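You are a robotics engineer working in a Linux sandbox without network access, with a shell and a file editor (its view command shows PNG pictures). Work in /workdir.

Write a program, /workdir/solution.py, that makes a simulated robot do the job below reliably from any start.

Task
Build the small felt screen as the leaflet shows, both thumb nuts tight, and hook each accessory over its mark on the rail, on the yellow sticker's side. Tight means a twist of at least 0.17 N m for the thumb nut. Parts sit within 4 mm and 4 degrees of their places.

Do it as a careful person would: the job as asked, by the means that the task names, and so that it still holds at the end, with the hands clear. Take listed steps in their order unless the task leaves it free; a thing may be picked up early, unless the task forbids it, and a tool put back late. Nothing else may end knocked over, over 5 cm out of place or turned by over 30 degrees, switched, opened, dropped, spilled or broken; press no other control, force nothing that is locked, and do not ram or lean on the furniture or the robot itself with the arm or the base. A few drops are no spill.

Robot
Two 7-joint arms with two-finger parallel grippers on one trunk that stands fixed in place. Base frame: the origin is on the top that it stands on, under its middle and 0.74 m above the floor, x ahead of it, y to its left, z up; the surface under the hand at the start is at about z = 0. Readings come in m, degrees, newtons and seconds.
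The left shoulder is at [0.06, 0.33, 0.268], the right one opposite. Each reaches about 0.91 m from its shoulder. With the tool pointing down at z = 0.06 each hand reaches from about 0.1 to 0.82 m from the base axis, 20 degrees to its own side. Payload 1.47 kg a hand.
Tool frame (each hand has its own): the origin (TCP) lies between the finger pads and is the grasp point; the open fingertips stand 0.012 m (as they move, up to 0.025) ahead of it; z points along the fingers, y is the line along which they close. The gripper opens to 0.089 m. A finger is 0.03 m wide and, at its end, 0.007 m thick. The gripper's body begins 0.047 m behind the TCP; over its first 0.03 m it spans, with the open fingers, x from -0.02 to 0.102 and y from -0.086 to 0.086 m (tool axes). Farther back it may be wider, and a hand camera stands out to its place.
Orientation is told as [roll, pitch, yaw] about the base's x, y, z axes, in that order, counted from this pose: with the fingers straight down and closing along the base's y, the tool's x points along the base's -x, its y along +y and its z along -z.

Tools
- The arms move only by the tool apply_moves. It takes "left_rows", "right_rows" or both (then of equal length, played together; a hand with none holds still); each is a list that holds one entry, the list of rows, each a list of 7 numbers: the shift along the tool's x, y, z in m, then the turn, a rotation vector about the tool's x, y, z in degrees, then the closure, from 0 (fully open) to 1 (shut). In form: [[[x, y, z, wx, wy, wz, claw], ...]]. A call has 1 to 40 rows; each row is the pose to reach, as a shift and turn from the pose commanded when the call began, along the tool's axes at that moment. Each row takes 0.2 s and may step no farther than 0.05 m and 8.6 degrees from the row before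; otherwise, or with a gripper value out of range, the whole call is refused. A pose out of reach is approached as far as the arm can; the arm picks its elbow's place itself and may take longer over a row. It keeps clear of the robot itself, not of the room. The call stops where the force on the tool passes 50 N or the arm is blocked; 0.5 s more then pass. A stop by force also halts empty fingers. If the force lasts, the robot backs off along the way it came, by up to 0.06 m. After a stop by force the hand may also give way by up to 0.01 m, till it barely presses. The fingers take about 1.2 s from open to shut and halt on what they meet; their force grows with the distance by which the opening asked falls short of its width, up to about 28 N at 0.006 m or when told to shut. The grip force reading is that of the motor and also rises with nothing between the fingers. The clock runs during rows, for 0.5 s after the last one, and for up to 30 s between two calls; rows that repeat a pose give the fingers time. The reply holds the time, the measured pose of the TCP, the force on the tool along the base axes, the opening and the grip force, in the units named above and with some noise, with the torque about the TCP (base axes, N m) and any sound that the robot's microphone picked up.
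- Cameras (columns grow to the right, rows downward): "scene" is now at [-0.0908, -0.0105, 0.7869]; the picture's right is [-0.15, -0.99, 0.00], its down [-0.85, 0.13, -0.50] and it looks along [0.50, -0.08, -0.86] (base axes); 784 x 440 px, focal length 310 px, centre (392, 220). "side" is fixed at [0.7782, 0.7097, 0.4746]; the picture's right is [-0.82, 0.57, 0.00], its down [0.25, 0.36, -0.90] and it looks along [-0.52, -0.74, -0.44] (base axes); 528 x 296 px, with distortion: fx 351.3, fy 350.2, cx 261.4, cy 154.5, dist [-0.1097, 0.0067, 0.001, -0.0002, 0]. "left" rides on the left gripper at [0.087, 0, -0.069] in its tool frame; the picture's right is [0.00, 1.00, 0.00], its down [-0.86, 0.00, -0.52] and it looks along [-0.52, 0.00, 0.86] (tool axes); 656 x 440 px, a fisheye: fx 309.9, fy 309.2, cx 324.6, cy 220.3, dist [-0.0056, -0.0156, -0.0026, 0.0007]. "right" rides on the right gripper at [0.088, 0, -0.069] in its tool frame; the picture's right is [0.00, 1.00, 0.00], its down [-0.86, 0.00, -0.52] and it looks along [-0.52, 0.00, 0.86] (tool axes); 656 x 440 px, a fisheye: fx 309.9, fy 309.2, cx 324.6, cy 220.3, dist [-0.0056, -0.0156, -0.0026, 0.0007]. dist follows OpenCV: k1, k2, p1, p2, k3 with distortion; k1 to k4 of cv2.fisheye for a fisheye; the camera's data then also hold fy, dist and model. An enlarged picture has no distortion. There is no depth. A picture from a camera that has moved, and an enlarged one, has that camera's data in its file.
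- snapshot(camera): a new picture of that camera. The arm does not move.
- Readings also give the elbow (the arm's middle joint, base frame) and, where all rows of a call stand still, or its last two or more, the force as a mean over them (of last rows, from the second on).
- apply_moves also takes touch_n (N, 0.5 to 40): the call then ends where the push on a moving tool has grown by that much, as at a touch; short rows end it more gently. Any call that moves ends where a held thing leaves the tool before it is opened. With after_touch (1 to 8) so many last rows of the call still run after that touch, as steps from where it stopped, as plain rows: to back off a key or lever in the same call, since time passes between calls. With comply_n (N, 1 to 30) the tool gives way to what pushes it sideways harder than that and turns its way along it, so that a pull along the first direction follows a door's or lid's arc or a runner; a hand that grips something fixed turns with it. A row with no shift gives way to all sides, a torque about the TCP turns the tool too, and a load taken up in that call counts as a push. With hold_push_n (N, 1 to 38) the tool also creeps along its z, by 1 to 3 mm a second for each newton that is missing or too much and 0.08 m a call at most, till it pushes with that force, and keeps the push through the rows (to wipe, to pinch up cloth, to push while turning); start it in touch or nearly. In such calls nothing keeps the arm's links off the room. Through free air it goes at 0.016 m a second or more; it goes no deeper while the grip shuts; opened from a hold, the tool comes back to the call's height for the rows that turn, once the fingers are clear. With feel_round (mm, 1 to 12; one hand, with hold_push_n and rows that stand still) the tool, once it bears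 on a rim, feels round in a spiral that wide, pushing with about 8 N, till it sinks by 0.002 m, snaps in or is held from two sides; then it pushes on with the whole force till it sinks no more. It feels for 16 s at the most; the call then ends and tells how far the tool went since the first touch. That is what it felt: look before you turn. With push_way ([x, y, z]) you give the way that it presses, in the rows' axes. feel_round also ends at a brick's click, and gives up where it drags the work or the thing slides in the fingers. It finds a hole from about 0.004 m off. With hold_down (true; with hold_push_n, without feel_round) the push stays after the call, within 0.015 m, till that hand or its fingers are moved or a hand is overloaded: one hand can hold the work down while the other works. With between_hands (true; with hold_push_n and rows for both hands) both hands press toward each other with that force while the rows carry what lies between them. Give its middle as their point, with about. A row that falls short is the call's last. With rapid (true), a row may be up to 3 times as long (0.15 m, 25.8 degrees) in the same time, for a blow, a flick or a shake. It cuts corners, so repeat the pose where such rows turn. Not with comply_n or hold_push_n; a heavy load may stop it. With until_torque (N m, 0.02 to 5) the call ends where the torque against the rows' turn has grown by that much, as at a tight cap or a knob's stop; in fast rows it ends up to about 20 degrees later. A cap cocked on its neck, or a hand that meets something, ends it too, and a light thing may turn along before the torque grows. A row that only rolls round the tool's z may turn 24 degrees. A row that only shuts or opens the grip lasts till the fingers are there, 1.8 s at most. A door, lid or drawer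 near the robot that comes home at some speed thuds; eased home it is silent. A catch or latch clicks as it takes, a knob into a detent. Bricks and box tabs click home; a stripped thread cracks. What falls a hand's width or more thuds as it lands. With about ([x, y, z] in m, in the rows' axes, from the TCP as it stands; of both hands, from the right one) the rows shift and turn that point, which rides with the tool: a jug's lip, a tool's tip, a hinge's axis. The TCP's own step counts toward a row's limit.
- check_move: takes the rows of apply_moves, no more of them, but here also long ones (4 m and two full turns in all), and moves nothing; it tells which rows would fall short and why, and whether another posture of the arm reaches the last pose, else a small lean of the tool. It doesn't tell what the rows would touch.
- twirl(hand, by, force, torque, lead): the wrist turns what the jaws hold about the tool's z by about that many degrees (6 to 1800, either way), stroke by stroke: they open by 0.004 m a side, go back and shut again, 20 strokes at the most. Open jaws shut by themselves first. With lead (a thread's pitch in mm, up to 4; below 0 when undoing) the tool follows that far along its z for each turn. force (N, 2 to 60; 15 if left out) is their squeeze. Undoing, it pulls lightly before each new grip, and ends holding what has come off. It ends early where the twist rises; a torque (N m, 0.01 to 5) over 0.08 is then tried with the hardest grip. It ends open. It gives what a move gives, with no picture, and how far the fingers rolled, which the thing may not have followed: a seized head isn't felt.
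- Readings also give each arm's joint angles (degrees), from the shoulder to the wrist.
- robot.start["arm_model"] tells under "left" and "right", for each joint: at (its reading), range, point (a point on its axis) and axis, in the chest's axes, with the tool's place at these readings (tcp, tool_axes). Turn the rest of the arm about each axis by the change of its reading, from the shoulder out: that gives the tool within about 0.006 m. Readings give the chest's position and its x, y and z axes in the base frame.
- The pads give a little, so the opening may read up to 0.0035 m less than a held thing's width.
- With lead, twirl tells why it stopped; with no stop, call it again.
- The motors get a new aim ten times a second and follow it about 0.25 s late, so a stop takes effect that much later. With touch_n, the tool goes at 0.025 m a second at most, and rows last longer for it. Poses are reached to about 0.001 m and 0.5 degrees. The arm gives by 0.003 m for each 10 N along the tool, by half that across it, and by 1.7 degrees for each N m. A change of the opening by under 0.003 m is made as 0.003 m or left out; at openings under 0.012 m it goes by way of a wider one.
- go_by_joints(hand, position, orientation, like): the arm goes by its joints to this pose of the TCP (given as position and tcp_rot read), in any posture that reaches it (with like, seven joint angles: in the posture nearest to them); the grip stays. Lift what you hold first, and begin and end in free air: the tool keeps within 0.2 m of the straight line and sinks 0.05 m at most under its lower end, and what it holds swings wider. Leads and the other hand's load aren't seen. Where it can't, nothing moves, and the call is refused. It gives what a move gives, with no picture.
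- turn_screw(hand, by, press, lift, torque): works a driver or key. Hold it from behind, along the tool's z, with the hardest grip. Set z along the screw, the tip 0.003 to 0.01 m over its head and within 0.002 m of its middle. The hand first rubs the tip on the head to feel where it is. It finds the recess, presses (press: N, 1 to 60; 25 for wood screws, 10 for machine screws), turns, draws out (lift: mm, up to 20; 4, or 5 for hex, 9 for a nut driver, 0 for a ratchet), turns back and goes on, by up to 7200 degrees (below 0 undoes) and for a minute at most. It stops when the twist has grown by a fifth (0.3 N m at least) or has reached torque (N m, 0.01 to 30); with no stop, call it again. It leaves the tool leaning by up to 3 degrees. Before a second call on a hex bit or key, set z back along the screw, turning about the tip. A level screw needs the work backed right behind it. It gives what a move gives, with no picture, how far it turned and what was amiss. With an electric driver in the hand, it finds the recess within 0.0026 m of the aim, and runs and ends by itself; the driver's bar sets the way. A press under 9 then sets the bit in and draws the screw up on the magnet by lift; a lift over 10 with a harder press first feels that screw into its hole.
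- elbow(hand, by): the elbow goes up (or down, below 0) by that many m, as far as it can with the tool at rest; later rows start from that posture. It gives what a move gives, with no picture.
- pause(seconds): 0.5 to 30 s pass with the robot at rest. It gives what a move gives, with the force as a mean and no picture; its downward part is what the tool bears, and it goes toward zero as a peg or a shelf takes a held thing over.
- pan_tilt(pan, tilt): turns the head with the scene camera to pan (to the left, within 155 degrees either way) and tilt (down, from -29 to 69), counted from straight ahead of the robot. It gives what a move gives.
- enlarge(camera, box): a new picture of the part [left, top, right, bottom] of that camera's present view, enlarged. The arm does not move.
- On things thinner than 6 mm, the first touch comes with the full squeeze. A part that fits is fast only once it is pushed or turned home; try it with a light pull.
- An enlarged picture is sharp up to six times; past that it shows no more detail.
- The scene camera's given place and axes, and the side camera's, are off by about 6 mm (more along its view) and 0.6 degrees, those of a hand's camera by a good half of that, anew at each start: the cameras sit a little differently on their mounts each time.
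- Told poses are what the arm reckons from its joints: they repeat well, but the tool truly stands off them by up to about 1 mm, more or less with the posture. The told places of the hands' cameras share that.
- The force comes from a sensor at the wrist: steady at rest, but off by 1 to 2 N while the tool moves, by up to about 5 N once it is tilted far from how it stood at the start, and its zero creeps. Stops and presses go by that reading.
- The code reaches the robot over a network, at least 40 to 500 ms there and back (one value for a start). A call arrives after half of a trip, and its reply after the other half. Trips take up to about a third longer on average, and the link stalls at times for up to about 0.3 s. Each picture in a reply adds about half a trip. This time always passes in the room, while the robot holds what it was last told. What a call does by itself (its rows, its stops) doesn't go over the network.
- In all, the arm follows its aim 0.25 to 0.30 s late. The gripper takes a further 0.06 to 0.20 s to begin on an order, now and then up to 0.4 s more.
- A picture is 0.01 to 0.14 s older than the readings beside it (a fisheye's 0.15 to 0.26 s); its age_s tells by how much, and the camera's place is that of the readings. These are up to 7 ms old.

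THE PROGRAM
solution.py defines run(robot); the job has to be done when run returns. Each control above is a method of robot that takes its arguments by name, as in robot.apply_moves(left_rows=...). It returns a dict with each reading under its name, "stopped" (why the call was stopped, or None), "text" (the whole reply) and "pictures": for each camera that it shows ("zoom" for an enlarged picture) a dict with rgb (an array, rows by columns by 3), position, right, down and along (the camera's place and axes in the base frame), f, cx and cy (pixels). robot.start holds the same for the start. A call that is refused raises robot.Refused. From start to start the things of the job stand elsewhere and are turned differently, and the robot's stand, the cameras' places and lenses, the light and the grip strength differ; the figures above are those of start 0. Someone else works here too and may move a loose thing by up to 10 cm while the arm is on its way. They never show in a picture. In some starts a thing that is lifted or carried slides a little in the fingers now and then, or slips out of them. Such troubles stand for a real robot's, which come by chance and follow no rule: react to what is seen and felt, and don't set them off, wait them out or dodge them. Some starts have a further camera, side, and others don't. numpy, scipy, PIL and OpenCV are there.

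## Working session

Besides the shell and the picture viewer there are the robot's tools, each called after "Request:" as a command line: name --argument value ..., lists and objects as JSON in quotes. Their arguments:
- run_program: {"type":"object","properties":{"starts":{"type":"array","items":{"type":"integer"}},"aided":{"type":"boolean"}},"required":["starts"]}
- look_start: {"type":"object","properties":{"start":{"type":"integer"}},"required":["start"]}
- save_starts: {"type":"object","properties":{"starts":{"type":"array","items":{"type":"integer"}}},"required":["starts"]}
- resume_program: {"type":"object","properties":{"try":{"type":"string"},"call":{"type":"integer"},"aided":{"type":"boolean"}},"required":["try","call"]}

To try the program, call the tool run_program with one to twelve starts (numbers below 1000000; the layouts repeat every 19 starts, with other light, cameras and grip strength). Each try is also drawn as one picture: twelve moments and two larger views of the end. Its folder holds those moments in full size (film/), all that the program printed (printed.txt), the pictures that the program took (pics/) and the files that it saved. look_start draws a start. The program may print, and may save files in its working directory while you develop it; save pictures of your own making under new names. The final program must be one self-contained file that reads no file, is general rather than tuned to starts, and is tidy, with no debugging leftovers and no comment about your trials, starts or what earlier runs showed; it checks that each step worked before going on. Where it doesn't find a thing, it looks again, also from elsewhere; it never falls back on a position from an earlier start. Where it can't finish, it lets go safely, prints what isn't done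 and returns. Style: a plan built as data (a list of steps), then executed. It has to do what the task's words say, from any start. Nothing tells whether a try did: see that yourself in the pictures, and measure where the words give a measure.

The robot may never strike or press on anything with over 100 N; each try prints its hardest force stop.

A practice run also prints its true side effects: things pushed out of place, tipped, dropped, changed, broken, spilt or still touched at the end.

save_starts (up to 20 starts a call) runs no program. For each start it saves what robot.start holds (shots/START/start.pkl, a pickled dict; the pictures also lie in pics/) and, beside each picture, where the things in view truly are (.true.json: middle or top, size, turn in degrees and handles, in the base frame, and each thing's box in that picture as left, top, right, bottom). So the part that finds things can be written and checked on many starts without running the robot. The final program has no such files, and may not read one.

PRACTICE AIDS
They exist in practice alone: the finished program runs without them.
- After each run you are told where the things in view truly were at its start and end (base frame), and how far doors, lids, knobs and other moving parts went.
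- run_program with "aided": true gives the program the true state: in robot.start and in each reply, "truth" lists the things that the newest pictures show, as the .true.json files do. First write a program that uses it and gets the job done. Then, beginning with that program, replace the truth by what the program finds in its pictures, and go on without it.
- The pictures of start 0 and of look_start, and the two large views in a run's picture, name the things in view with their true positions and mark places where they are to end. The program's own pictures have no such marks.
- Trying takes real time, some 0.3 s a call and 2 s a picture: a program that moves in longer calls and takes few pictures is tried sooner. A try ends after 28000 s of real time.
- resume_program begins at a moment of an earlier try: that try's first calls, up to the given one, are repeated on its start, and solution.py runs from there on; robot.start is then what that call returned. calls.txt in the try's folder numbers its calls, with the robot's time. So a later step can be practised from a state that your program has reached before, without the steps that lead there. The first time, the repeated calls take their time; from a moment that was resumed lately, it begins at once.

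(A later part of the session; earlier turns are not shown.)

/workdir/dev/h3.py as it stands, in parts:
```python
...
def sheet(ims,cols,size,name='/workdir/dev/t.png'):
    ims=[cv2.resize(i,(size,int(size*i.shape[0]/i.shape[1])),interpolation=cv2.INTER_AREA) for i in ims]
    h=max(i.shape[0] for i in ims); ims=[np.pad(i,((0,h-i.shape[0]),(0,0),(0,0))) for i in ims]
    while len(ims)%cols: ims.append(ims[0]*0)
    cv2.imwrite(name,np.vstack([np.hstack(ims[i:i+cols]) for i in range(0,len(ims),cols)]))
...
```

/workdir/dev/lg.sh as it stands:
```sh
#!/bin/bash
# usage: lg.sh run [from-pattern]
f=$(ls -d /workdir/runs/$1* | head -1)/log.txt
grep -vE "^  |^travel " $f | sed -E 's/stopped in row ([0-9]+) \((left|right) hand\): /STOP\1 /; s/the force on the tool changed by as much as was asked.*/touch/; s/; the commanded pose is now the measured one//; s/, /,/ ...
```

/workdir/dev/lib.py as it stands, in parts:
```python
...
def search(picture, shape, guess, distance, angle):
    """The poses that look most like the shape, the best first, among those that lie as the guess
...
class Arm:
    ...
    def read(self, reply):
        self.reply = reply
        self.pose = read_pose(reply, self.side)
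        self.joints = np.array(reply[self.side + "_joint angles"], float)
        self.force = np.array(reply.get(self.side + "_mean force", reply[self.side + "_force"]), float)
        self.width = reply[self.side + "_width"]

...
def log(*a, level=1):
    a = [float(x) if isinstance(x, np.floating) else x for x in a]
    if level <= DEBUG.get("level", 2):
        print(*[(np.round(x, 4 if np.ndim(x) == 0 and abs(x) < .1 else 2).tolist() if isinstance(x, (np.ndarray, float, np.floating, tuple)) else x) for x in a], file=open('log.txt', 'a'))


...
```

```bash
cd /workdir && dev/lg.sh 040_start50 "CHECKPOINT step5" 200 | head -120
```

```text
CHECKPOINT step5 call 556
TAKE pen cup right 6.5 (0.0 0.0 102.5 | 180.00 0.00 180.00)
match 0.71 (294.6 241.5 -0.1 | 0.09 -0.00 -43.53) moved (-0.4 -0.2 -0.3 | 0.05 -0.00 0.15)
last look 0.76 (0.0 0.0 -0.1 | 0.01 -0.00 0.01) true-est 0.0 0.9 0.7 tilt 0/0.1
 TRUE pen cup [350,90,87,0,0] call 1346
hold 0.71 (-0.1 -0.1 -0.2 | -0.05 -0.05 0.22) sag 0.89 true-est -0.3 -0.3 0.1 tilt 0/0.5
set down pen cup (1.0 1.1 -0.0 | 0.25 -0.05 -0.00) [-0.6,0.2,1.0]
 TRUE pen cup [351,91,47,0,0] call 1361
match 0.54 (350.6 111.4 -0.3 | 0.01 -0.01 0.96) moved (0.6 0.7 -0.3 | 0.01 -0.01 0.96)
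match 0.24 (277.2 102.8 -10.0 | -72.48 0.01 -112.82) moved (-72.8 15.3 48.5 | -123.34 61.52 -144.43)
match 0.19 (303.0 109.9 23.1 | 55.60 89.99 55.99) moved (-0.1 -0.8 -0.5 | -0.40 -0.00 0.01)
match 0.23 (447.5 104.4 23.0 | 77.27 -89.99 -82.64) moved (0.0 -6.3 -51.0 | -5.37 0.00 -0.01)
match 0.47 (425.2 77.6 54.6 | 90.02 0.02 -89.45) moved (75.2 -0.3 58.9 | 1.82 -89.45 -1.80)
match 0.31 (352.1 76.8 90.6 | 156.49 -0.03 90.68) moved (2.1 11.7 5.1 | -23.80 23.53 -90.74)
match 0.35 (380.0 75.3 93.0 | -179.99 -0.01 87.87) moved (30.0 -6.0 -0.0 | 0.01 0.01 -87.87)
recognise pen cup [0.54,0.24,0.19,0.23,0.47,0.31,0.35]
INSPECT1 pen cup 0.54 (350.6 111.4 -0.3 | 0.01 -0.01 0.96) true-est 0.1 0.3 0.8 tilt 0/0.0
match 0.64 (350.0 111.5 0.4 | 0.02 -0.06 0.86) moved (-0.6 0.1 0.7 | 0.01 -0.05 -0.10)
match 0.15 (348.4 39.9 -9.9 | -72.47 -0.01 -11.58) moved (-2.5 -3.9 -12.1 | -0.34 11.03 -3.54)
match 0.11 (303.3 112.2 23.4 | -26.68 89.99 -27.74) moved (-0.4 0.8 -1.1 | 1.06 -0.01 -0.00)
match 0.12 (397.0 112.1 22.8 | 168.72 -90.00 -168.15) moved (-0.2 0.7 0.4 | 0.57 -0.00 -0.00)
match 0.22 (364.9 151.0 55.2 | 90.00 0.00 -7.92) moved (14.0 0.3 -13.8 | -0.00 -7.92 -0.00)
match 0.17 (353.1 103.9 90.7 | 156.51 0.02 -1.67) moved (2.2 -12.5 -5.5 | -0.00 -0.68 1.53)
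match 0.25 (355.9 54.8 93.3 | -179.99 0.03 9.56) moved (5.0 15.2 -0.3 | 0.01 -0.03 -9.56)
recognise pen cup [0.64,0.15,0.11,0.12,0.22,0.17,0.25,0.56,0.15,0.13]
INSPECT2 pen cup 0.64 (350.0 111.5 0.4 | 0.02 -0.06 0.86) true-est 0.7 0.2 0.1 tilt 0/0.1
TAKE second nut right 5.5 (3.6 -0.0 29.6 | 180.00 15.00 -0.00)
match 0.89 (203.3 234.5 0.4 | 0.01 0.00 0.00) moved (-0.3 0.3 -0.3 | 0.00 0.01 0.00)
last look 0.91 (0.1 0.2 0.2 | 0.01 0.01 0.00) true-est -0.4 -0.7 -0.5 tilt 0/0.0
 TRUE thumb nut [320,-30,51,-122,0] call 1636
hold 0.84 (0.1 0.2 -0.1 | 0.02 0.02 -0.00) sag 0.54 true-est -0.6 -0.1 0.0 tilt 0/0.0
set down second nut (0.2 0.4 0.5 | 0.04 0.03 0.00) [-0.3,0.1,0.1]
 TRUE thumb nut [320,-30,11,-122,0] call 1645
match 0.95 (320.2 -30.1 0.2 | -0.00 -0.00 0.00) moved (0.2 -0.1 0.2 | -0.00 -0.00 0.00)
match 0.31 (332.9 -35.9 7.4 | 68.00 0.00 -117.64) moved (12.9 -5.9 14.9 | 116.94 -55.22 -144.42)
match 0.39 (308.3 -29.0 12.5 | 90.01 -0.00 85.22) moved (-11.7 0.2 9.9 | 0.01 85.22 0.00)
match 0.47 (324.5 -30.5 21.8 | 179.99 0.01 0.00) moved (4.5 0.5 -0.1 | -0.01 -0.01 -0.00)
recognise second nut [0.95,0.31,0.39,0.47]
INSPECT1 second nut 0.95 (320.2 -30.1 0.2 | -0.00 -0.00 0.00) true-est -0.2 0.1 -0.1 tilt 0/0.0
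match 0.93 (319.2 -30.2 0.3 | 0.00 -0.00 -0.00) moved (-1.0 -0.1 0.1 | 0.00 0.00 -0.00)
match 0.48 (329.8 -43.5 7.6 | 67.99 -0.00 -141.26) moved (9.6 -8.5 21.9 | 130.61 -35.46 -163.27)
match 0.42 (310.7 -22.3 12.9 | 90.00 -0.00 45.58) moved (-9.5 0.6 3.1 | -0.00 45.58 0.00)
match 0.43 (319.3 -30.1 22.3 | -180.00 0.00 0.00) moved (-1.0 0.0 -0.6 | 0.00 -0.00 -0.00)
recognise second nut [0.93,0.48,0.42,0.43,0.85,0.48,0.53]
INSPECT2 second nut 0.93 (319.2 -30.2 0.3 | 0.00 -0.00 -0.00) true-est 0.8 0.2 -0.2 tilt 0/0.0
TAKE second nut right 0.91 (0.0 0.0 31.1 | 180.00 0.00 30.00)
match 0.97 (319.6 -29.8 0.2 | 0.00 -0.00 -0.00) moved (0.4 0.4 -0.1 | 0.00 -0.00 -0.00)
last look 0.93 (-0.1 -0.1 -0.1 | 0.00 0.00 -0.00) true-est 0.5 -0.1 0.1 tilt 0/0.0
 TRUE thumb nut [172,-165,222,-70,2] call 1702
hold 0.8 (-1.5 -0.5 -0.1 | 0.20 0.17 0.00) sag 1.0 true-est -0.7 -0.9 -1.0 tilt 2/0.3
screen 0.99 (-0.2 0.9 -0.3 | 0.01 0.00 0.21) z -0.26
site 0.73 (0.5 -0.1 0.0 | 0.01 0.00 0.00)
 TRUE thumb nut [174,-164,206,-69,1] call 1705
hold 0.76 (-0.2 -0.1 -0.1 | 0.13 0.11 0.00) sag 0.79 true-est 0.0 -1.0 -0.5 tilt 1/0.1
screen 1.0 (-0.1 0.3 0.0 | 0.01 -0.02 0.01) z -0.23
site 0.35 (-0.4 2.7 -0.0 | -1.00 -0.00 0.00)
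home (0.4 0.1 10.1 | -0.16 0.12 0.21) [-0.7,0.0,1.0] True
 TRUE thumb nut [177,-163,199,-69,1] call 1709
hold 0.8 (-0.2 -0.1 -0.1 | 0.02 0.03 0.00) sag 1.34 true-est -0.4 -0.8 -0.5 tilt 1/0.2
felt [-0.0013,0.0016,0.0001]
home (0.9 1.0 9.6 | 0.10 -0.06 0.01) [-0.3,0.1,0.9] True
 TRUE thumb nut [176,-161,199,-70,1] call 1712
hold 0.75 (-0.1 -0.1 -0.1 | 0.02 0.02 0.00) sag 1.35 true-est 0.1 0.3 -0.1 tilt 1/0.1
felt [-0.0003,-0.0025,-0.0001]
home (-0.8 0.4 9.6 | 0.02 -0.67 0.21) [-0.6,0.4,0.7] True
hold 0.77 (-0.1 -0.2 -0.1 | -0.04 -0.02 0.00) sag 1.22 true-est 0.2 -0.3 -0.1 tilt 1/0.7
felt [0.0004,-0.0007,0.0]
home (-1.2 -0.9 9.6 | -0.05 -0.24 -0.19) [-0.5,-0.1,1.1] True
hold 0.79 (-0.2 0.0 -0.1 | 0.01 0.03 -0.00) sag 1.12 true-est 0.5 -0.6 -0.1 tilt 1/0.2
SETBACK nut at +150 mm along the foot the second nut does not go in
 TRUE thumb nut [174,-163,221,-69,2] call 1727
hold 0.8 (-0.1 0.1 -0.0 | 0.14 0.14 0.00) sag 0.33 true-est 0.1 -0.6 -0.5 tilt 2/0.3
screen 0.97 (0.1 -0.4 0.2 | -0.00 0.00 -0.01) z 0.0165
site 0.73 (0.5 0.3 0.0 | -0.01 0.00 -0.00)
hold 0.8 (0.0 0.0 0.0 | 0.14 0.12 0.00) sag 0.19 true-est -0.2 -0.6 0.3 tilt 2/0.5
screen 1.0 (0.2 0.2 -0.1 | -0.00 -0.01 -0.01) z -0.0695
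site 0.8 (0.0 3.1 -0.0 | -0.95 -0.00 0.04)
home (0.5 0.1 9.3 | -0.00 0.48 0.29) [-0.7,0.1,0.8] True
hold 0.78 (-0.1 -0.1 -0.1 | -0.00 0.01 0.00) sag 1.09 true-est -0.1 -0.3 -0.0 tilt 2/0.5
felt [-0.0007,0.0017,0.0]
home (1.9 0.7 9.1 | -0.25 0.12 0.09) [-0.6,0.4,1.1] True
hold 0.79 (-0.1 -0.0 -0.1 | -0.01 0.01 0.00) sag 0.78 true-est 0.2 0.1 0.2 tilt 1/0.3
felt [0.0004,-0.0022,-0.0001]
home (-0.4 -1.5 9.2 | -0.09 -0.35 0.09) [-0.1,0.2,1.0] True
hold 0.77 (-0.1 -0.0 -0.1 | -0.00 0.02 0.00) sag 0.65 true-est 0.8 -0.3 0.1 tilt 1/0.3
felt [0.0011,0.0001,0.0]
home (-0.8 -2.6 9.1 | 0.09 0.36 0.09) [-0.5,0.1,1.1] True
 TRUE thumb nut [178,-165,199,-69,2] call 1745
hold 0.8 (-0.1 -0.1 -0.1 | -0.03 0.01 0.00) sag 0.62 true-est 0.3 0.3 0.2 tilt 2/0.4
SETBACK nut at +150 mm along the foot the second nut does not go in
 TRUE thumb nut [321,-120,52,-123,1] call 1751
hold 0.77 (-0.0 0.1 -0.0 | 0.08 0.07 -0.00) sag 0.72 true-est 0.9 -0.2 0.6 tilt 1/0.2
set down second nut (-0.0 0.4 -0.2 | 0.16 -0.02 0.11) [-0.4,0.6,0.4]
 TRUE thumb nut [321,-120,11,-123,0] call 1760
match 0.96 (320.2 -119.8 -0.0 | -0.00 -0.00 -0.00) moved (0.2 0.2 -0.0 | -0.00 -0.00 -0.00)
match 0.5 (335.6 -118.2 7.4 | 68.00 0.00 -83.27) moved (15.6 -3.0 7.6 | 51.82 -67.04 -72.52)
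match 0.43 (308.1 -118.7 12.6 | 90.01 -0.00 85.58) moved (-11.9 0.3 9.5 | 0.01 85.58 0.00)
match 0.4 (324.4 -119.3 21.8 | -180.00 0.01 -0.00) moved (4.4 -0.7 -0.1 | 0.00 -0.01 0.00)
recognise second nut [0.96,0.5,0.43,0.4]
INSPECT1 second nut 0.96 (320.2 -119.8 -0.0 | -0.00 -0.00 -0.00) true-est 0.8 -0.2 0.2 tilt 0/0.0
match 0.93 (319.9 -119.9 0.5 | 0.00 -0.00 0.00) moved (-0.4 -0.1 0.5 | 0.01 0.00 0.00)
match 0.47 (332.1 -131.6 8.1 | 68.00 0.00 -133.21) moved (11.8 -7.5 20.6 | 127.45 -42.51 -158.26)
match 0.42 (311.1 -112.5 13.3 | 90.00 0.00 46.75) moved (-9.1 1.0 3.5 | -0.00 46.75 -0.00)
match 0.45 (322.9 -123.4 22.1 | -179.99 0.00 0.00) moved (2.7 3.6 -0.4 | 0.01 -0.00 -0.00)
recognise second nut [0.93,0.47,0.42,0.45,0.84,0.48,0.52]
INSPECT2 second nut 0.93 (319.9 -119.9 0.5 | 0.00 -0.00 0.00) true-est 1.1 -0.1 -0.4 tilt 0/0.0
TAKE second nut left 1.41 (0.0 0.0 31.1 | 180.00 0.00 30.00)
match 0.97 (319.7 -120.1 -0.0 | 0.00 -0.00 0.00) moved (-0.2 -0.2 -0.5 | 0.00 0.00 0.00)
last look 0.93 (0.5 0.3 0.0 | -0.00 0.00 0.00) true-est 0.8 -0.2 0.1 tilt 0/0.0
 TRUE thumb nut [174,-162,222,-70,0] call 1828
hold 0.79 (-0.3 0.6 -0.1 | -0.07 -0.03 0.00) sag 1.41 true-est 0.8 -1.0 0.0 tilt 0/0.2
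screen 1.0 (-0.1 0.1 -0.1 | 0.01 0.00 -0.12) z -0.16
site 0.68 (-0.2 -0.2 -0.0 | 0.02 0.00 0.00)
 TRUE thumb nut [174,-162,207,-70,0] call 1831
hold 0.82 (-0.0 0.0 -0.1 | -0.10 -0.06 0.00) sag 0.37 true-est 0.4 -0.6 0.9 tilt 0/0.3
screen 1.0 (-0.3 -0.2 -0.1 | -0.01 0.02 -0.05) z -0.24
site 0.0 (0.1 0.3 0.0 | 0.00 -0.00 0.00)
home (-0.0 -0.1 5.9 | 0.18 0.11 0.20) [0.8,0.0,0.2] True
straighten [0.03,0.0] [0.11,0.33] [0.8,-0.2,0.0]
twirl 0.0 the wrist has no room to roll (0.1 -1.3 37.0 | -0.10 -0.30 -149.80) 0.0245
```

```bash
cd /workdir && grep -nE "twirl|SETBACK|^TAKE" runs/040_start50/log.txt | tail -60 | cut -c1-230
```

```text
763:twirl 1080.0 None (-0.6 0.5 34.1 | -0.90 -0.70 28.62) 0.036
765:  twirl left {'by': 1800, 'torque': 0.25, 'lead': 1.0} (211.2 134.9 210.7 | -179.80 0.10 81.40) [1.18, -0.05, -0.51] 0.036 
766:twirl 1980.0 None (-0.9 1.1 31.9 | -0.20 -0.10 28.52) 0.036
768:  twirl left {'by': 1800, 'torque': 0.25, 'lead': 1.0} (208.9 134.7 210.1 | -179.30 0.20 -136.50) [1.02, -0.03, -0.44] 0.0367 the twist at the wrist rose to the torque asked for
769:twirl 2191.0 the twist at the wrist rose to the torque asked for (0.6 -0.6 31.3 | -0.70 -0.20 170.62) 0.0367
787:TAKE pen cup right 6.5 (0.0 0.0 102.5 | 180.00 0.00 180.00)
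859:TAKE second nut right 5.5 (3.6 -0.0 29.6 | 180.00 15.00 -0.00)
921:TAKE second nut right 0.91 (0.0 0.0 31.1 | 180.00 0.00 30.00)
978:SETBACK nut at +150 mm along the foot the second nut does not go in
1018:SETBACK nut at +150 mm along the foot the second nut does not go in
1062:TAKE second nut left 1.41 (0.0 0.0 31.1 | 180.00 0.00 30.00)
1102:  twirl left {'by': 1800, 'torque': 0.25, 'lead': 1.0} (174.4 -163.1 215.8 | -179.90 0.30 83.10) [0.78, -0.2, -0.05] 0.0245 the wrist has no room to roll
1103:twirl 0.0 the wrist has no room to roll (0.1 -1.3 37.0 | -0.10 -0.30 -149.80) 0.0245
1105:  twirl left {'by': 1800, 'torque': 0.25, 'lead': 1.0} (173.0 -162.2 216.0 | -179.90 -0.20 83.10) [1.14, -0.43, -0.21] 0.0245 the wrist has no room to roll
1106:twirl 0.0 the wrist has no room to roll (-0.0 0.4 37.2 | -0.10 0.20 -149.80) 0.0245
1108:  twirl left {'by': 1800, 'torque': 0.25, 'lead': 1.0} (172.9 -162.0 215.9 | 179.60 0.30 83.10) [1.36, -0.56, -0.13] 0.0245 the wrist has no room to roll
1109:twirl 0.0 the wrist has no room to roll (0.1 0.6 37.1 | 0.40 -0.30 -149.80) 0.0245
1111:  twirl left {'by': 1800, 'torque': 0.25, 'lead': 1.0} (173.7 -162.6 215.8 | -179.90 -0.20 83.10) [0.73, -0.45, -0.11] 0.0245 the wrist has no room to roll
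1112:twirl 0.0 the wrist has no room to roll (0.1 -0.4 37.0 | -0.10 0.20 -149.80) 0.0245
1114:  twirl left {'by': 1800, 'torque': 0.25, 'lead': 1.0} (173.6 -162.4 215.7 | -179.90 0.30 83.10) [0.78, -0.39, -0.14] 0.0245 the wrist has no room to roll
1115:twirl 0.0 the wrist has no room to roll (0.2 -0.2 36.9 | -0.10 -0.30 -149.80) 0.0245
1117:SETBACK nut at +150 mm along the foot the second nut does not run down the thread
1162:TAKE second nut left 1.94 (0.0 0.0 31.1 | 180.00 0.00 30.00)
1208:  twirl left {'by': 1800, 'torque': 0.25, 'lead': 1.0} (173.8 -163.0 216.2 | -179.50 -0.20 82.90) [0.21, 2.76, 1.25] 0.0245 the wrist has no room to roll
1209:twirl 0.0 the wrist has no room to roll (0.1 -0.3 37.6 | -0.50 0.20 -149.94) 0.0245
1211:  twirl left {'by': 1800, 'torque': 0.25, 'lead': 1.0} (173.9 -164.6 216.1 | 180.00 0.20 82.90) [0.65, -0.09, -0.09] 0.0245 the wrist has no room to roll
1212:twirl 0.0 the wrist has no room to roll (-1.1 -1.4 37.5 | 0.00 -0.20 -149.94) 0.0245
1214:  twirl left {'by': 1800, 'torque': 0.25, 'lead': 1.0} (173.8 -162.4 216.1 | 180.00 0.20 82.90) [0.72, -0.21, 0.03] 0.0245 the wrist has no room to roll
1215:twirl 0.0 the wrist has no room to roll (0.6 0.1 37.5 | 0.00 -0.20 -149.94) 0.0245
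1217:  twirl left {'by': 1800, 'torque': 0.25, 'lead': 1.0} (173.8 -163.4 216.2 | 180.00 -0.30 82.90) [0.89, -0.03, -0.16] 0.0245 the wrist has no room to roll
1218:twirl 0.0 the wrist has no room to roll (-0.2 -0.5 37.6 | 0.00 0.30 -149.94) 0.0245
1220:  twirl left {'by': 1800, 'torque': 0.25, 'lead': 1.0} (172.8 -162.3 216.0 | -180.00 0.20 83.00) [1.28, -0.26, -0.19] 0.0245 the wrist has no room to roll
1221:twirl 0.0 the wrist has no room to roll (0.1 0.9 37.4 | 0.00 -0.20 -149.84) 0.0245
1223:SETBACK nut at +150 mm along the foot the second nut does not run down the thread
1267:TAKE second nut left 1.92 (0.0 0.0 31.1 | 180.00 0.00 30.00)
1309:  twirl left {'by': 1800, 'torque': 0.25, 'lead': 1.0} (174.1 -162.6 216.6 | -179.10 -0.40 83.20) [0.08, 0.1, 0.23] 0.0245 the wrist has no room to roll
1310:twirl 0.0 the wrist has no room to roll (0.4 -0.6 37.8 | -0.90 0.40 -149.74) 0.0245
1312:  twirl left {'by': 1800, 'torque': 0.25, 'lead': 1.0} (174.0 -162.5 216.6 | 179.90 0.10 83.10) [1.01, 0.2, 0.09] 0.0245 the wrist has no room to roll
1313:twirl 0.0 the wrist has no room to roll (0.5 -0.5 37.8 | 0.10 -0.10 -149.84) 0.0245
1315:  twirl left {'by': 1800, 'torque': 0.25, 'lead': 1.0} (173.0 -162.4 216.6 | 179.90 0.10 83.10) [1.27, 0.02, 0.05] 0.0245 the wrist has no room to roll
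1316:twirl 0.0 the wrist has no room to roll (-0.1 0.4 37.8 | 0.10 -0.10 -149.84) 0.0245
1318:  twirl left {'by': 1800, 'torque': 0.25, 'lead': 1.0} (174.0 -163.6 216.4 | 179.90 0.10 83.10) [1.04, -0.14, -0.05] 0.0245 the wrist has no room to roll
1319:twirl 0.0 the wrist has no room to roll (-0.4 -1.1 37.6 | 0.10 -0.10 -149.84) 0.0245
1321:  twirl left {'by': 1800, 'torque': 0.25, 'lead': 1.0} (173.2 -162.7 216.4 | 179.90 -0.40 83.10) [1.41, 0.11, -0.05] 0.0245 the wrist has no room to roll
1322:twirl 0.0 the wrist has no room to roll (-0.2 0.1 37.6 | 0.10 0.40 -149.84) 0.0245
1324:SETBACK nut at +150 mm along the foot the second nut does not run down the thread
1368:TAKE second nut left 1.85 (0.0 0.0 31.1 | 180.00 0.00 -0.00)
1417:  twirl left {'by': 1800, 'torque': 0.25, 'lead': 1.0} (174.2 -163.3 214.9 | -179.90 0.30 -47.20) [1.2, -0.01, 0.22] 0.036 
1418:twirl 280.0 None (0.9 -1.0 36.6 | -0.10 -0.30 139.83) 0.036
1420:  twirl left {'by': 1800, 'torque': 0.25, 'lead': 1.0} (173.8 -163.0 213.2 | 180.00 0.20 -47.50) [0.97, 0.16, 0.0] 0.036 
1421:twirl 520.0 None (0.5 -0.8 34.9 | 0.00 -0.20 139.53) 0.036
1423:  twirl left {'by': 1800, 'torque': 0.25, 'lead': 1.0} (174.5 -162.3 211.1 | 179.90 -0.40 -47.60) [0.87, 0.14, -0.06] 0.036 
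1424:twirl 760.0 None (1.1 0.0 32.8 | 0.10 0.40 139.43) 0.036
1426:  twirl left {'by': 1800, 'torque': 0.25, 'lead': 1.0} (173.5 -162.7 208.0 | -179.50 0.30 -30.20) [0.95, 0.33, 0.05] 0.0367 
1427:twirl 1000.0 None (0.1 -0.5 29.7 | -0.50 -0.30 156.83) 0.0367
1429:  twirl left {'by': 1800, 'torque': 0.25, 'lead': 1.0} (173.7 -162.9 205.5 | 179.80 0.50 -49.90) [1.19, 0.39, -0.15] 0.036 
1430:twirl 1310.0 None (0.4 -0.7 27.2 | 0.20 -0.50 137.13) 0.036
1432:SETBACK nut at +150 mm along the foot the second nut does not run down the thread
1474:TAKE second nut left 2.22 (0.0 0.0 31.1 | 180.00 0.00 90.00)
1495:SETBACK nut at +150 mm along the foot the left arm was stopped (out of reach)
```

```bash
cd /workdir && dev/lg.sh 040_start55 "CHECKPOINT step5" 160 | grep -vE "^match|^recognise" | head -75; dev/lg.sh 040_start55 "pick out first nut" 160 | grep -B12 -A3 "INSPECT2 second nut 0.63"
```

```text
CHECKPOINT step5 call 504
TAKE second nut right 6.27 (5.2 0.0 35.4 | 180.00 -15.00 180.00)
last look 0.66 (0.3 0.2 -0.0 | -0.01 0.00 -0.00) OFF true-est -3.0 -0.4 6.4 tilt 0/2.5
 TRUE thumb nut [470,29,57,-105,2] call 575
NOTE slide second nut 18.6 (-1.9 0.1 5.2 | -0.10 1.95 -0.01) true-est 0.3 0.2 1.3 tilt 2/1.7
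hold 0.75 (-1.9 0.1 5.2 | -0.10 1.95 -0.01) sag 5.66 true-est 0.3 0.2 1.3 tilt 2/1.7
set down second nut (-0.1 0.3 -0.6 | 0.26 0.01 0.14) [-0.4,-0.9,1.4]
 TRUE thumb nut [469,30,11,-105,0] call 590
INSPECT1 second nut 0.97 (468.4 30.0 -0.1 | -0.00 -0.00 135.00) true-est -0.4 -0.5 0.3 tilt 0/0.0
INSPECT2 second nut 0.96 (469.2 29.6 0.6 | -0.01 -0.01 135.00) true-est 0.4 -0.1 -0.5 tilt 0/0.0
TAKE second nut right 0.91 (0.0 0.0 31.1 | 180.00 0.00 30.00)
last look 0.9 (0.2 -0.9 0.1 | 0.00 -0.00 0.00) true-est 0.9 0.7 -0.4 tilt 0/0.0
 TRUE thumb nut [332,-109,221,-178,0] call 622
hold 0.83 (0.8 0.2 -0.1 | 0.11 0.07 0.00) sag 0.52 true-est -0.1 1.5 -0.6 tilt 0/0.2
screen 0.98 (0.8 1.9 0.0 | 0.00 0.01 0.13) z 0.008
site 0.81 (0.2 0.0 0.0 | 0.01 -0.00 -0.00)
 TRUE thumb nut [334,-111,206,-178,0] call 625
hold 0.81 (-0.0 -0.0 -0.0 | 0.12 0.06 -0.00) sag 0.34 true-est 0.0 1.3 -0.4 tilt 0/0.3
screen 1.0 (-0.1 -0.1 -0.2 | -0.01 -0.02 0.02) z -0.15
site 0.79 (-0.0 2.8 -0.0 | -0.90 -0.00 0.07)
home (0.5 -0.1 10.0 | 0.17 0.20 -0.14) [-0.5,-0.5,1.6] True
 TRUE thumb nut [337,-111,199,-178,0] call 629
hold 0.75 (-0.1 -0.0 -0.1 | 0.01 0.02 0.00) sag 1.1 true-est -0.7 1.2 -0.6 tilt 0/0.3
felt [-0.0006,0.0012,0.0]
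home (2.3 0.1 10.0 | -0.06 -0.16 0.06) [-0.6,-0.9,1.6] True
 TRUE thumb nut [338,-109,199,-178,0] call 632
hold 0.72 (-0.1 -0.1 -0.1 | 0.03 0.03 -0.00) sag 0.82 true-est -0.2 1.1 -0.6 tilt 0/0.1
felt [0.0001,-0.002,-0.0002]
home (1.7 -1.7 9.9 | -0.02 -0.35 0.26) [-0.7,-0.9,1.9] True
 TRUE thumb nut [339,-110,199,-178,2] call 635
hold 0.72 (-0.2 -0.2 -0.1 | -0.00 0.02 -0.00) sag 1.54 true-est 0.1 1.5 -0.5 tilt 2/0.3
felt [0.0013,0.0002,-0.0001]
home (2.7 -4.0 9.8 | -0.26 -0.93 0.26) [-0.2,-0.3,2.1] True
 TRUE thumb nut [342,-110,199,-178,1] call 638
hold 0.76 (-0.0 0.2 0.0 | 0.07 0.06 0.00) sag 0.6 true-est 0.4 0.8 -0.5 tilt 1/0.9
SETBACK nut at +150 mm along the foot the second nut does not go in
 TRUE thumb nut [334,-110,221,-178,1] call 642
hold 0.73 (-0.1 -0.1 0.0 | 0.03 0.07 0.00) sag 0.56 true-est 0.1 1.8 -0.3 tilt 1/0.0
screen 1.0 (-0.1 0.6 0.2 | 0.00 0.02 0.02) z 0.0338
site 0.87 (0.3 -0.0 0.0 | 0.01 0.00 0.00)
hold 0.75 (0.0 0.1 0.0 | 0.07 0.10 0.00) sag 0.49 true-est 0.3 1.1 -0.6 tilt 1/0.1
screen 1.0 (0.0 -0.1 0.1 | -0.00 0.00 0.09) z 0.16
site 0.79 (0.0 2.8 -0.0 | -0.94 -0.00 0.07)
home (1.1 -0.6 9.3 | 0.15 -0.10 0.15) [-0.6,-0.7,1.9] True
hold 0.69 (-0.1 -0.0 -0.1 | 0.07 0.07 0.00) sag 1.2 true-est -0.3 1.7 -0.2 tilt 1/0.2
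felt [-0.0009,0.0015,0.0]
home (2.0 1.5 9.4 | -0.08 -0.32 -0.05) [0.0,-1.0,1.4] True
hold 0.71 (0.0 -0.1 -0.0 | -0.07 -0.02 0.00) sag 0.99 true-est 0.0 1.4 -0.4 tilt 1/0.4
felt [-0.0002,-0.0029,-0.0001]
home (-1.1 -0.8 9.2 | 0.28 -0.09 -0.25) [-0.4,-0.9,2.0] True
 TRUE thumb nut [338,-112,199,-178,2] call 657
hold 0.72 (-0.2 -0.0 -0.0 | 0.01 0.02 0.00) sag 1.29 true-est 0.2 1.0 -0.1 tilt 2/0.3
felt [0.0007,-0.0002,-0.0003]
home (-1.3 -2.8 9.0 | 0.12 -0.16 0.25) [-0.4,-1.1,2.2] True
 TRUE thumb nut [340,-113,199,-178,2] call 660
hold 0.81 (0.0 -0.0 -0.0 | -0.01 -0.02 -0.00) sag 0.19 true-est 0.3 0.7 -0.0 tilt 2/0.2
SETBACK nut at +150 mm along the foot the second nut does not go in
 TRUE thumb nut [470,30,52,124,2] call 666
hold 0.8 (-0.7 -0.3 0.1 | 0.07 0.02 -0.00) sag 1.05 true-est 0.5 0.3 1.0 tilt 2/0.1
set down second nut (-0.1 -0.0 -1.1 | 0.22 -0.02 0.00) [0.4,-0.5,1.6]
INSPECT1 second nut 0.93 (469.1 30.7 -0.1 | 0.00 -0.00 0.00) true-est 0.9 0.3 0.2 tilt 0/0.0
INSPECT2 second nut 0.92 (468.8 30.5 1.2 | -0.01 -0.00 -0.00) true-est 1.2 0.5 -1.0 tilt 0/0.0
TAKE second nut left 0.91 (0.0 0.0 31.1 | 180.00 0.00 30.00)
last look 0.9 (0.2 -0.1 0.1 | 0.01 0.01 -0.00) true-est -0.4 -0.0 -0.7 tilt 0/0.0
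 TRUE thumb nut [336,-111,222,6,0] call 706
hold 0.76 (0.3 0.1 -0.1 | 0.06 0.05 0.00) sag 0.57 true-est -0.3 -0.3 -0.3 tilt 0/0.4
screen 0.76 (-1.0 -1.5 0.5 | 0.01 -0.04 -0.16) z 0.64
site 0.93 (-0.3 -0.0 0.1 | 0.05 -0.11 0.00)
 TRUE thumb nut [335,-109,207,6,0] call 709
hold 0.76 (0.0 0.0 -0.0 | 0.02 0.04 0.00) sag 0.59 true-est 0.1 0.8 -0.7 tilt 0/0.3
screen 0.74 (-0.7 -0.2 -0.1 | -0.00 0.08 0.09) z 0.57
site 0.97 (0.5 0.4 0.0 | -0.11 -0.09 -0.09)
home (0.4 0.2 5.9 | 0.14 -0.22 -0.23) [-1.9,0.4,0.8] True
straighten [0.25,0.0] [0.24,0.4] [-1.9,-0.1,0.6]
twirl 1030.0 None (-1.4 0.5 33.8 | -1.30 -0.20 79.67) 0.036
INSPECT2 headset hook 0.76 (515.6 217.7 1.6 | -0.01 -0.03 -16.58) true-est 1.4 -0.1 -1.1 tilt 0/0.0
match 0.89 (418.2 497.4 -0.3 | 0.00 -0.00 0.00) moved (6.4 1.8 -0.3 | 0.00 -0.00 0.00)
recognise first nut [0.89]
INSPECT1 first nut 0.89 (418.2 497.4 -0.3 | 0.00 -0.00 0.00) true-est -0.2 0.6 0.4 tilt 0/0.0
match 0.97 (418.0 497.2 -0.4 | -0.01 0.00 -0.00) moved (-0.2 -0.2 -0.2 | -0.01 0.00 -0.00)
recognise first nut [0.97,0.87]
INSPECT2 first nut 0.97 (418.0 497.2 -0.4 | -0.01 0.00 -0.00) true-est -0.0 0.8 0.6 tilt 0/0.0
match 1.0 (132.6 127.7 0.3 | -0.00 -0.01 -0.00) moved (-2.3 2.6 0.3 | -0.00 -0.01 -0.00)
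recognise second nut [1.0]
INSPECT1 second nut 1.0 (132.6 127.7 0.3 | -0.00 -0.01 -0.00) true-est -1.6 1.3 -0.1 tilt 0/0.0
match 0.61 (134.0 128.7 -0.0 | -0.01 -0.02 -0.00) moved (1.4 1.0 -0.3 | -0.00 -0.01 -0.00)
recognise second nut [0.61,0.63]
INSPECT2 second nut 0.63 (133.0 130.8 -6.3 | 0.27 -2.45 -0.00) OFF true-est -1.2 -1.7 6.5 tilt 0/2.5
CHECKPOINT survey call 205
TAKE first post right 0.0143 (0.0 0.0 149.1 | 180.00 0.00 -90.00)
match 0.88 (372.5 -346.5 12.1 | 0.08 0.26 98.22) moved (0.2 -0.5 -0.3 | -0.01 -0.09 1.26)
```

```bash
cd /workdir && cat > /tmp/tw.py <<'EOF'
import glob,re
rows=[]
for f in sorted(glob.glob('runs/0[2-4]*/log.txt')):
    L=open(f).read().splitlines(); last=0
    for i,l in enumerate(L):
        m=re.match(r'  twirl (\w+) .*?\} \((\S+) (\S+) (\S+) \| (\S+) (\S+) (\S+)\) \[.*?\] (\S+) ?(.*)',l)
        if m and i+1<len(L) and L[i+1].startswith('twirl'):
            r=float(L[i+1].split()[1]); 
            p=re.search(r'\((\S+) (\S+) (\S+) \| (\S+) (\S+) (\S+)\)',next(x for x in L[i-1::-1] if x.startswith('  apply')))
            first=not any(x.startswith('twirl') for x in L[i-3:i])
            if first: rows.append((f[5:17],m[1],float(m[2]),float(m[3]),float(p[6]),float(m[7]),[r],[m[9][:30]]))
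            else: rows[-1][6].append(r)
rows.sort(key=lambda r:r[6][0])
for r in rows[:22]+rows[-3:]: print(*r)
print(len(rows))
import collections
print(sorted(collections.Counter(int(r[6][-1]//50*50) for r in rows).items()))
EOF
python3 /tmp/tw.py; grep -n "twirl" runs/040_start50/calls.txt | head -20
```

```text
040_start50/ left 174.4 -163.1 83.1 83.1 [0.0, 0.0, 0.0, 0.0, 0.0] ['the wrist has no room to roll']
040_start50/ left 173.8 -163.0 82.9 82.9 [0.0, 0.0, 0.0, 0.0, 0.0] ['the wrist has no room to roll']
040_start50/ left 174.1 -162.6 83.2 83.2 [0.0, 0.0, 0.0, 0.0, 0.0] ['the wrist has no room to roll']
040_start50/ left 174.2 -163.3 -6.8 -47.2 [280.0, 520.0, 760.0, 1000.0, 1310.0] ['']
026_start11/ right 387.4 105.4 -90.8 -100.7 [910.0, 1810.0, 2173.0] ['']
026_start11/ right 380.5 -194.6 -91.2 -142.1 [950.0, 1880.0, 2164.0] ['']
040_start44/ right 220.8 -215.9 -98.2 -148.7 [950.0, 1830.0, 2130.0] ['']
040_start49/ right 380.0 -195.0 -91.3 -141.3 [950.0, 1880.0, 2164.0] ['']
040_start48/ right 227.0 -216.7 -78.0 -147.9 [970.0, 1850.0, 2149.0] ['']
032_start3/l right 281.6 -183.6 -94.8 -174.9 [980.0, 1880.0, 2164.0] ['']
040_start45/ left 334.4 81.7 -119.5 160.6 [980.0, 1880.0, 2163.0] ['']
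021_start1/l right 343.1 -228.1 -91.0 178.4 [990.0, 1880.0, 2173.0] ['']
026_start14/ right 317.2 -260.8 -94.0 176.0 [990.0, 1890.0, 2148.0] ['']
022_start2/l right 516.6 -301.2 -45.6 -145.3 [1000.0, 1900.0, 2159.0] ['']
024_start5/l left 353.5 -184.0 -93.6 135.9 [1030.0, 1950.0, 2182.0] ['']
026_start16/ left 339.0 -130.2 -88.3 141.5 [1030.0, 1960.0, 2268.0] ['']
035_start35/ left 337.9 -131.4 -88.1 141.2 [1030.0, 1960.0, 2166.0] ['']
038_start35/ left 337.0 -128.4 -88.3 141.6 [1030.0, 1960.0, 2166.0] ['']
040_start43/ left 349.1 -185.7 -93.6 136.4 [1030.0, 1950.0, 2181.0] ['']
040_start46/ left 178.1 -108.6 -99.1 130.7 [1030.0, 1930.0, 2187.0] ['']
040_start55/ left 335.1 -108.8 -88.2 141.6 [1030.0, 1930.0, 2162.0] ['']
026_start13/ left 322.3 -187.6 -82.5 137.3 [1040.0, 1970.0, 2174.0] ['']
038_start35/ left 329.1 168.3 92.0 142.3 [1210.0, 2140.0, 2170.0] ['']
040_start44/ left 266.1 82.8 81.7 131.5 [1210.0, 2150.0, 2170.0] ['']
040_start46/ left 225.5 187.4 80.9 130.8 [1210.0, 2150.0, 2170.0] ['']
78
[(0, 3), (1300, 1), (2100, 7), (2150, 64), (2200, 2), (2250, 1)]
546:546 950.8 s twirl
548:548 1016.0 s twirl
550:550 1051.0 s twirl
1836:1836 1544.4 s twirl
1838:1838 1548.1 s twirl
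1840:1840 1551.8 s twirl
1842:1842 1555.5 s twirl
1844:1844 1559.2 s twirl
1965:1965 1652.9 s twirl
1967:1967 1656.6 s twirl
1969:1969 1660.6 s twirl
1971:1971 1664.3 s twirl
1973:1973 1668.0 s twirl
2088:2088 1761.9 s twirl
2090:2090 1765.3 s twirl
2092:2092 1769.1 s twirl
2094:2094 1772.8 s twirl
2096:2096 1776.7 s twirl
2216:2216 1952.7 s twirl
2218:2218 2017.1 s twirl
```

```bash
cd /workdir && ls runs/040_start55/dbg_*site* | tail -16 | tr '\n' ' '; grep -c "^site" runs/040_start55/log.txt; grep -n "^site" runs/040_start55/log.txt | head -20
```

```text
runs/040_start55/dbg_167_site.jpg runs/040_start55/dbg_171_site.jpg runs/040_start55/dbg_197_site.jpg runs/040_start55/dbg_201_site.jpg runs/040_start55/dbg_209_site.jpg runs/040_start55/dbg_213_site.jpg runs/040_start55/dbg_215_site.jpg runs/040_start55/dbg_299_site.jpg runs/040_start55/dbg_303_site.jpg runs/040_start55/dbg_305_site.jpg runs/040_start55/dbg_312_site.jpg runs/040_start55/dbg_316_site.jpg runs/040_start55/dbg_318_site.jpg runs/040_start55/dbg_325_site.jpg runs/040_start55/dbg_329_site.jpg runs/040_start55/dbg_331_site.jpg 23
446:site 0.89 (-0.8 0.3 -0.0 | 0.12 -0.07 -0.01)
525:site 0.7 (0.1 -0.1 -0.1 | 0.13 -0.02 -0.07)
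607:site 0.7 (-0.6 0.2 0.1 | 0.26 0.00 0.09)
679:site 0.81 (-0.7 -0.1 0.0 | 0.01 0.00 0.00)
686:site 0.0 (-0.2 -0.0 0.0 | -0.01 0.00 -0.00)
816:site 0.81 (0.2 0.0 0.0 | 0.01 -0.00 -0.00)
823:site 0.79 (-0.0 2.8 -0.0 | -0.90 -0.00 0.07)
857:site 0.87 (0.3 -0.0 0.0 | 0.01 0.00 0.00)
865:site 0.79 (0.0 2.8 -0.0 | -0.94 -0.00 0.07)
958:site 0.93 (-0.3 -0.0 0.1 | 0.05 -0.11 0.00)
965:site 0.97 (0.5 0.4 0.0 | -0.11 -0.09 -0.09)
1028:site 0.94 (-2.4 -1.0 0.3 | 0.12 0.02 0.44)
1035:site 1.0 (-2.5 -0.9 0.3 | 1.12 -0.01 0.45)
1052:site 0.98 (-2.0 -1.0 0.1 | 1.08 0.06 0.43)
1263:site 0.97 (-1.3 -1.1 0.1 | 1.04 -0.07 0.49)
1270:site 1.0 (-1.4 -0.6 0.1 | 0.79 -0.02 0.33)
1287:site 0.9 (-0.0 -0.7 -0.1 | 0.99 -0.01 0.08)
1317:site 0.97 (-1.1 0.5 0.1 | -0.18 0.04 0.39)
1324:site 0.9 (-0.8 0.3 0.1 | -0.09 0.02 0.42)
1341:site 1.0 (-0.7 0.5 0.3 | -0.05 0.13 0.36)
```

```bash
cd /workdir && ls runs/040_start55/dbg_*site* | head -11 | tr '\n' ' '; python3 - <<'EOF'
import sys,glob; sys.path.insert(0,'dev')
from h3 import *
f=sorted(glob.glob('runs/040_start55/dbg_*site*'))
sheet([cv2.imread(f[i]) for i in (3,4,5,6,9,10)],3,520)
EOF
```

```text
runs/040_start55/dbg_094_site.jpg runs/040_start55/dbg_105_site.jpg runs/040_start55/dbg_116_site.jpg runs/040_start55/dbg_125_site.jpg runs/040_start55/dbg_129_site.jpg runs/040_start55/dbg_155_site.jpg runs/040_start55/dbg_159_site.jpg runs/040_start55/dbg_167_site.jpg runs/040_start55/dbg_171_site.jpg runs/040_start55/dbg_197_site.jpg runs/040_start55/dbg_201_site.jpg 
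```

View /workdir/dev/t.png

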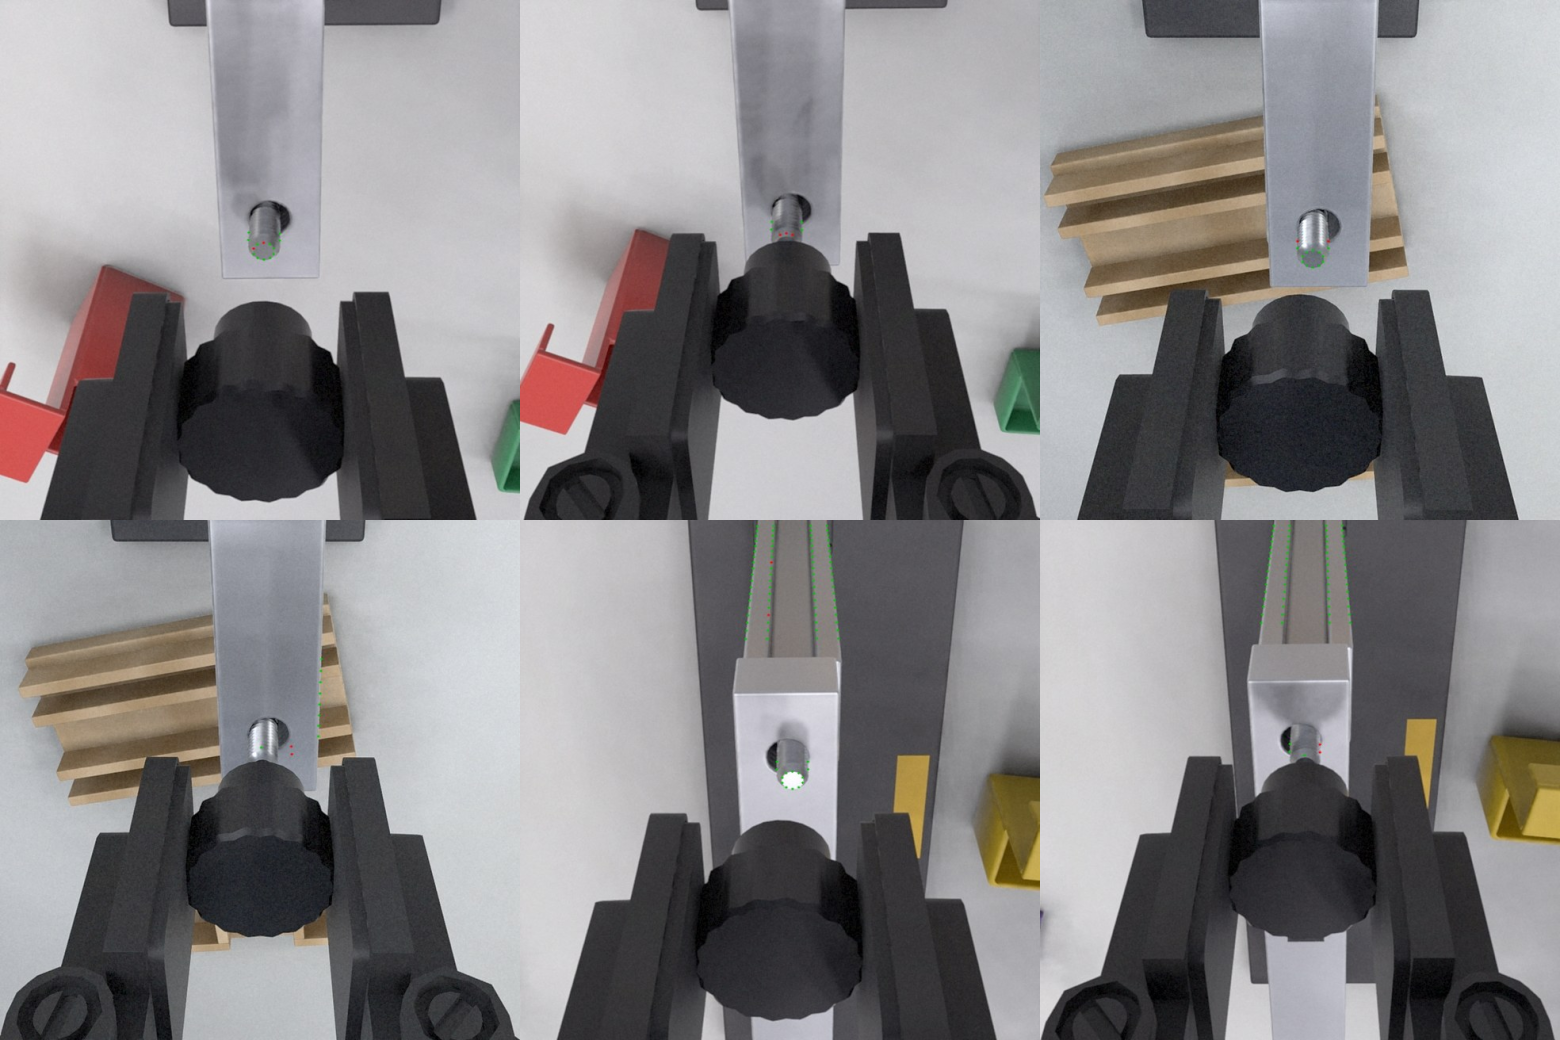

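```bash
cd /workdir && cat > /tmp/sag.py <<'EOF'
import glob,re,collections,numpy as np
D=collections.defaultdict(list)
for f in sorted(glob.glob('runs/03[5-9]*/log.txt')+glob.glob('runs/04*/log.txt')):
    cur=None;slid=False
    for l in open(f):
        if l.startswith('TAKE'): cur=l.split()[2 if l.split()[1]!='rail' else 1]
        if l.startswith('NOTE slide'): slid=True; continue
        m=re.match(r'hold (\S+) \((\S+) (\S+) (\S+) \| (\S+) (\S+) (\S+)\) sag (\S+) (?:OFF |off )?true-est (\S+) (\S+) (\S+)',l)
        if m:
            if cur!='panel': D[cur].append((float(m[8]),slid,float(m[11]),float(m[4])))
            slid=False
for k,v in D.items():
    a=np.array(v); n=a[a[:,1]==0]
    print(k,len(a),'no-slide sag pct',np.percentile(n[:,0],[50,90,97,100]).round(1),'z err',np.percentile(n[:,2],[0,5,50,95,100]).round(1))
    print('    big',[(x[0],x[2]) for x in n[np.argsort(-n[:,0])][:10].tolist()])
    print('    slid',[(x[3],x[2]) for x in a[a[:,1]==1].tolist()])
EOF
python3 /tmp/sag.py
```

```text
post 59 no-slide sag pct [0.6 1.5 2.7 2.7] z err [-2.9 -2.7  0.6  1.7  6.2]
    big [(2.73, -2.7), (2.72, -2.9), (2.66, -2.9), (2.62, -2.7), (1.62, 6.2), (1.57, 0.9), (1.52, -0.7), (1.46, -0.6), (1.43, 1.8), (1.41, 2.0)]
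    slid [(-4.6, 6.4), (-6.8, 1.3), (-13.3, 0.5)]
rail 14 no-slide sag pct [0.7 1.2 1.2 1.3] z err [-1.4 -1.3 -0.3  0.   0.1]
    big [(1.26, -0.3), (1.16, -0.3), (1.15, -0.2), (0.81, -1.2), (0.75, -0.4), (0.7, 0.1), (0.68, -1.4), (0.63, -1.0), (0.45, -0.3), (0.45, -1.3)]
    slid []
nut 112 no-slide sag pct [0.6 1.2 1.4 2.8] z err [-1.  -0.8  0.   0.8  4.8]
    big [(2.82, -0.2), (1.67, -0.4), (1.54, -0.5), (1.46, 4.8), (1.41, 0.0), (1.37, 0.1), (1.35, -0.1), (1.34, 0.7), (1.34, -0.5), (1.29, -0.8)]
    slid [(-4.0, 3.6), (-6.4, 0.2), (-3.2, 0.1), (5.2, 1.3)]
pocket 30 no-slide sag pct [0.4 1.8 2.9 3.2] z err [-2.1 -1.8  0.1  0.7  0.7]
    big [(3.16, -1.9), (2.75, -2.1), (1.87, -0.1), (1.42, 0.4), (1.08, 0.0), (0.73, 0.7), (0.54, -0.1), (0.51, -0.4), (0.49, -0.3), (0.49, 0.5)]
    slid [(-8.0, 0.4), (-4.2, -0.1), (-3.1, -0.2), (-3.0, 0.2), (-4.0, 1.2), (-4.8, 1.0), (-3.1, 0.4)]
cup 28 no-slide sag pct [0.5 1.  1.1 1.1] z err [-0.6 -0.4  0.2  0.9  1.2]
    big [(1.08, 0.6), (1.05, 0.5), (0.95, 0.1), (0.95, 0.0), (0.91, -0.6), (0.89, 0.1), (0.85, 0.8), (0.7, 0.0), (0.66, 0.8), (0.62, -0.5)]
    slid [(-7.4, 0.4)]
hook 26 no-slide sag pct [0.9 2.  2.6 2.7] z err [-3.2 -2.  -0.4  0.4  0.8]
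    big [(2.69, -2.1), (2.55, -1.5), (2.1, -3.2), (1.54, -0.9), (1.33, -0.2), (1.2, -0.4), (1.13, -1.5), (1.09, -1.1), (1.04, -1.1), (0.93, -0.9)]
    slid [(-3.1, -0.2), (-3.2, -0.6), (-3.3, 0.6)]
dish 28 no-slide sag pct [0.4 1.  1.2 1.4] z err [-0.5 -0.3  0.2  0.7  1.2]
    big [(1.43, -0.3), (1.15, 0.7), (1.06, 0.1), (0.89, -0.3), (0.86, 0.1), (0.76, -0.1), (0.73, 0.2), (0.69, 0.0), (0.57, 0.2), (0.52, 0.1)]
    slid [(-4.5, 0.2), (-4.6, 0.9), (-3.5, 0.1), (-4.7, 0.2), (-4.5, 0.7)]
```

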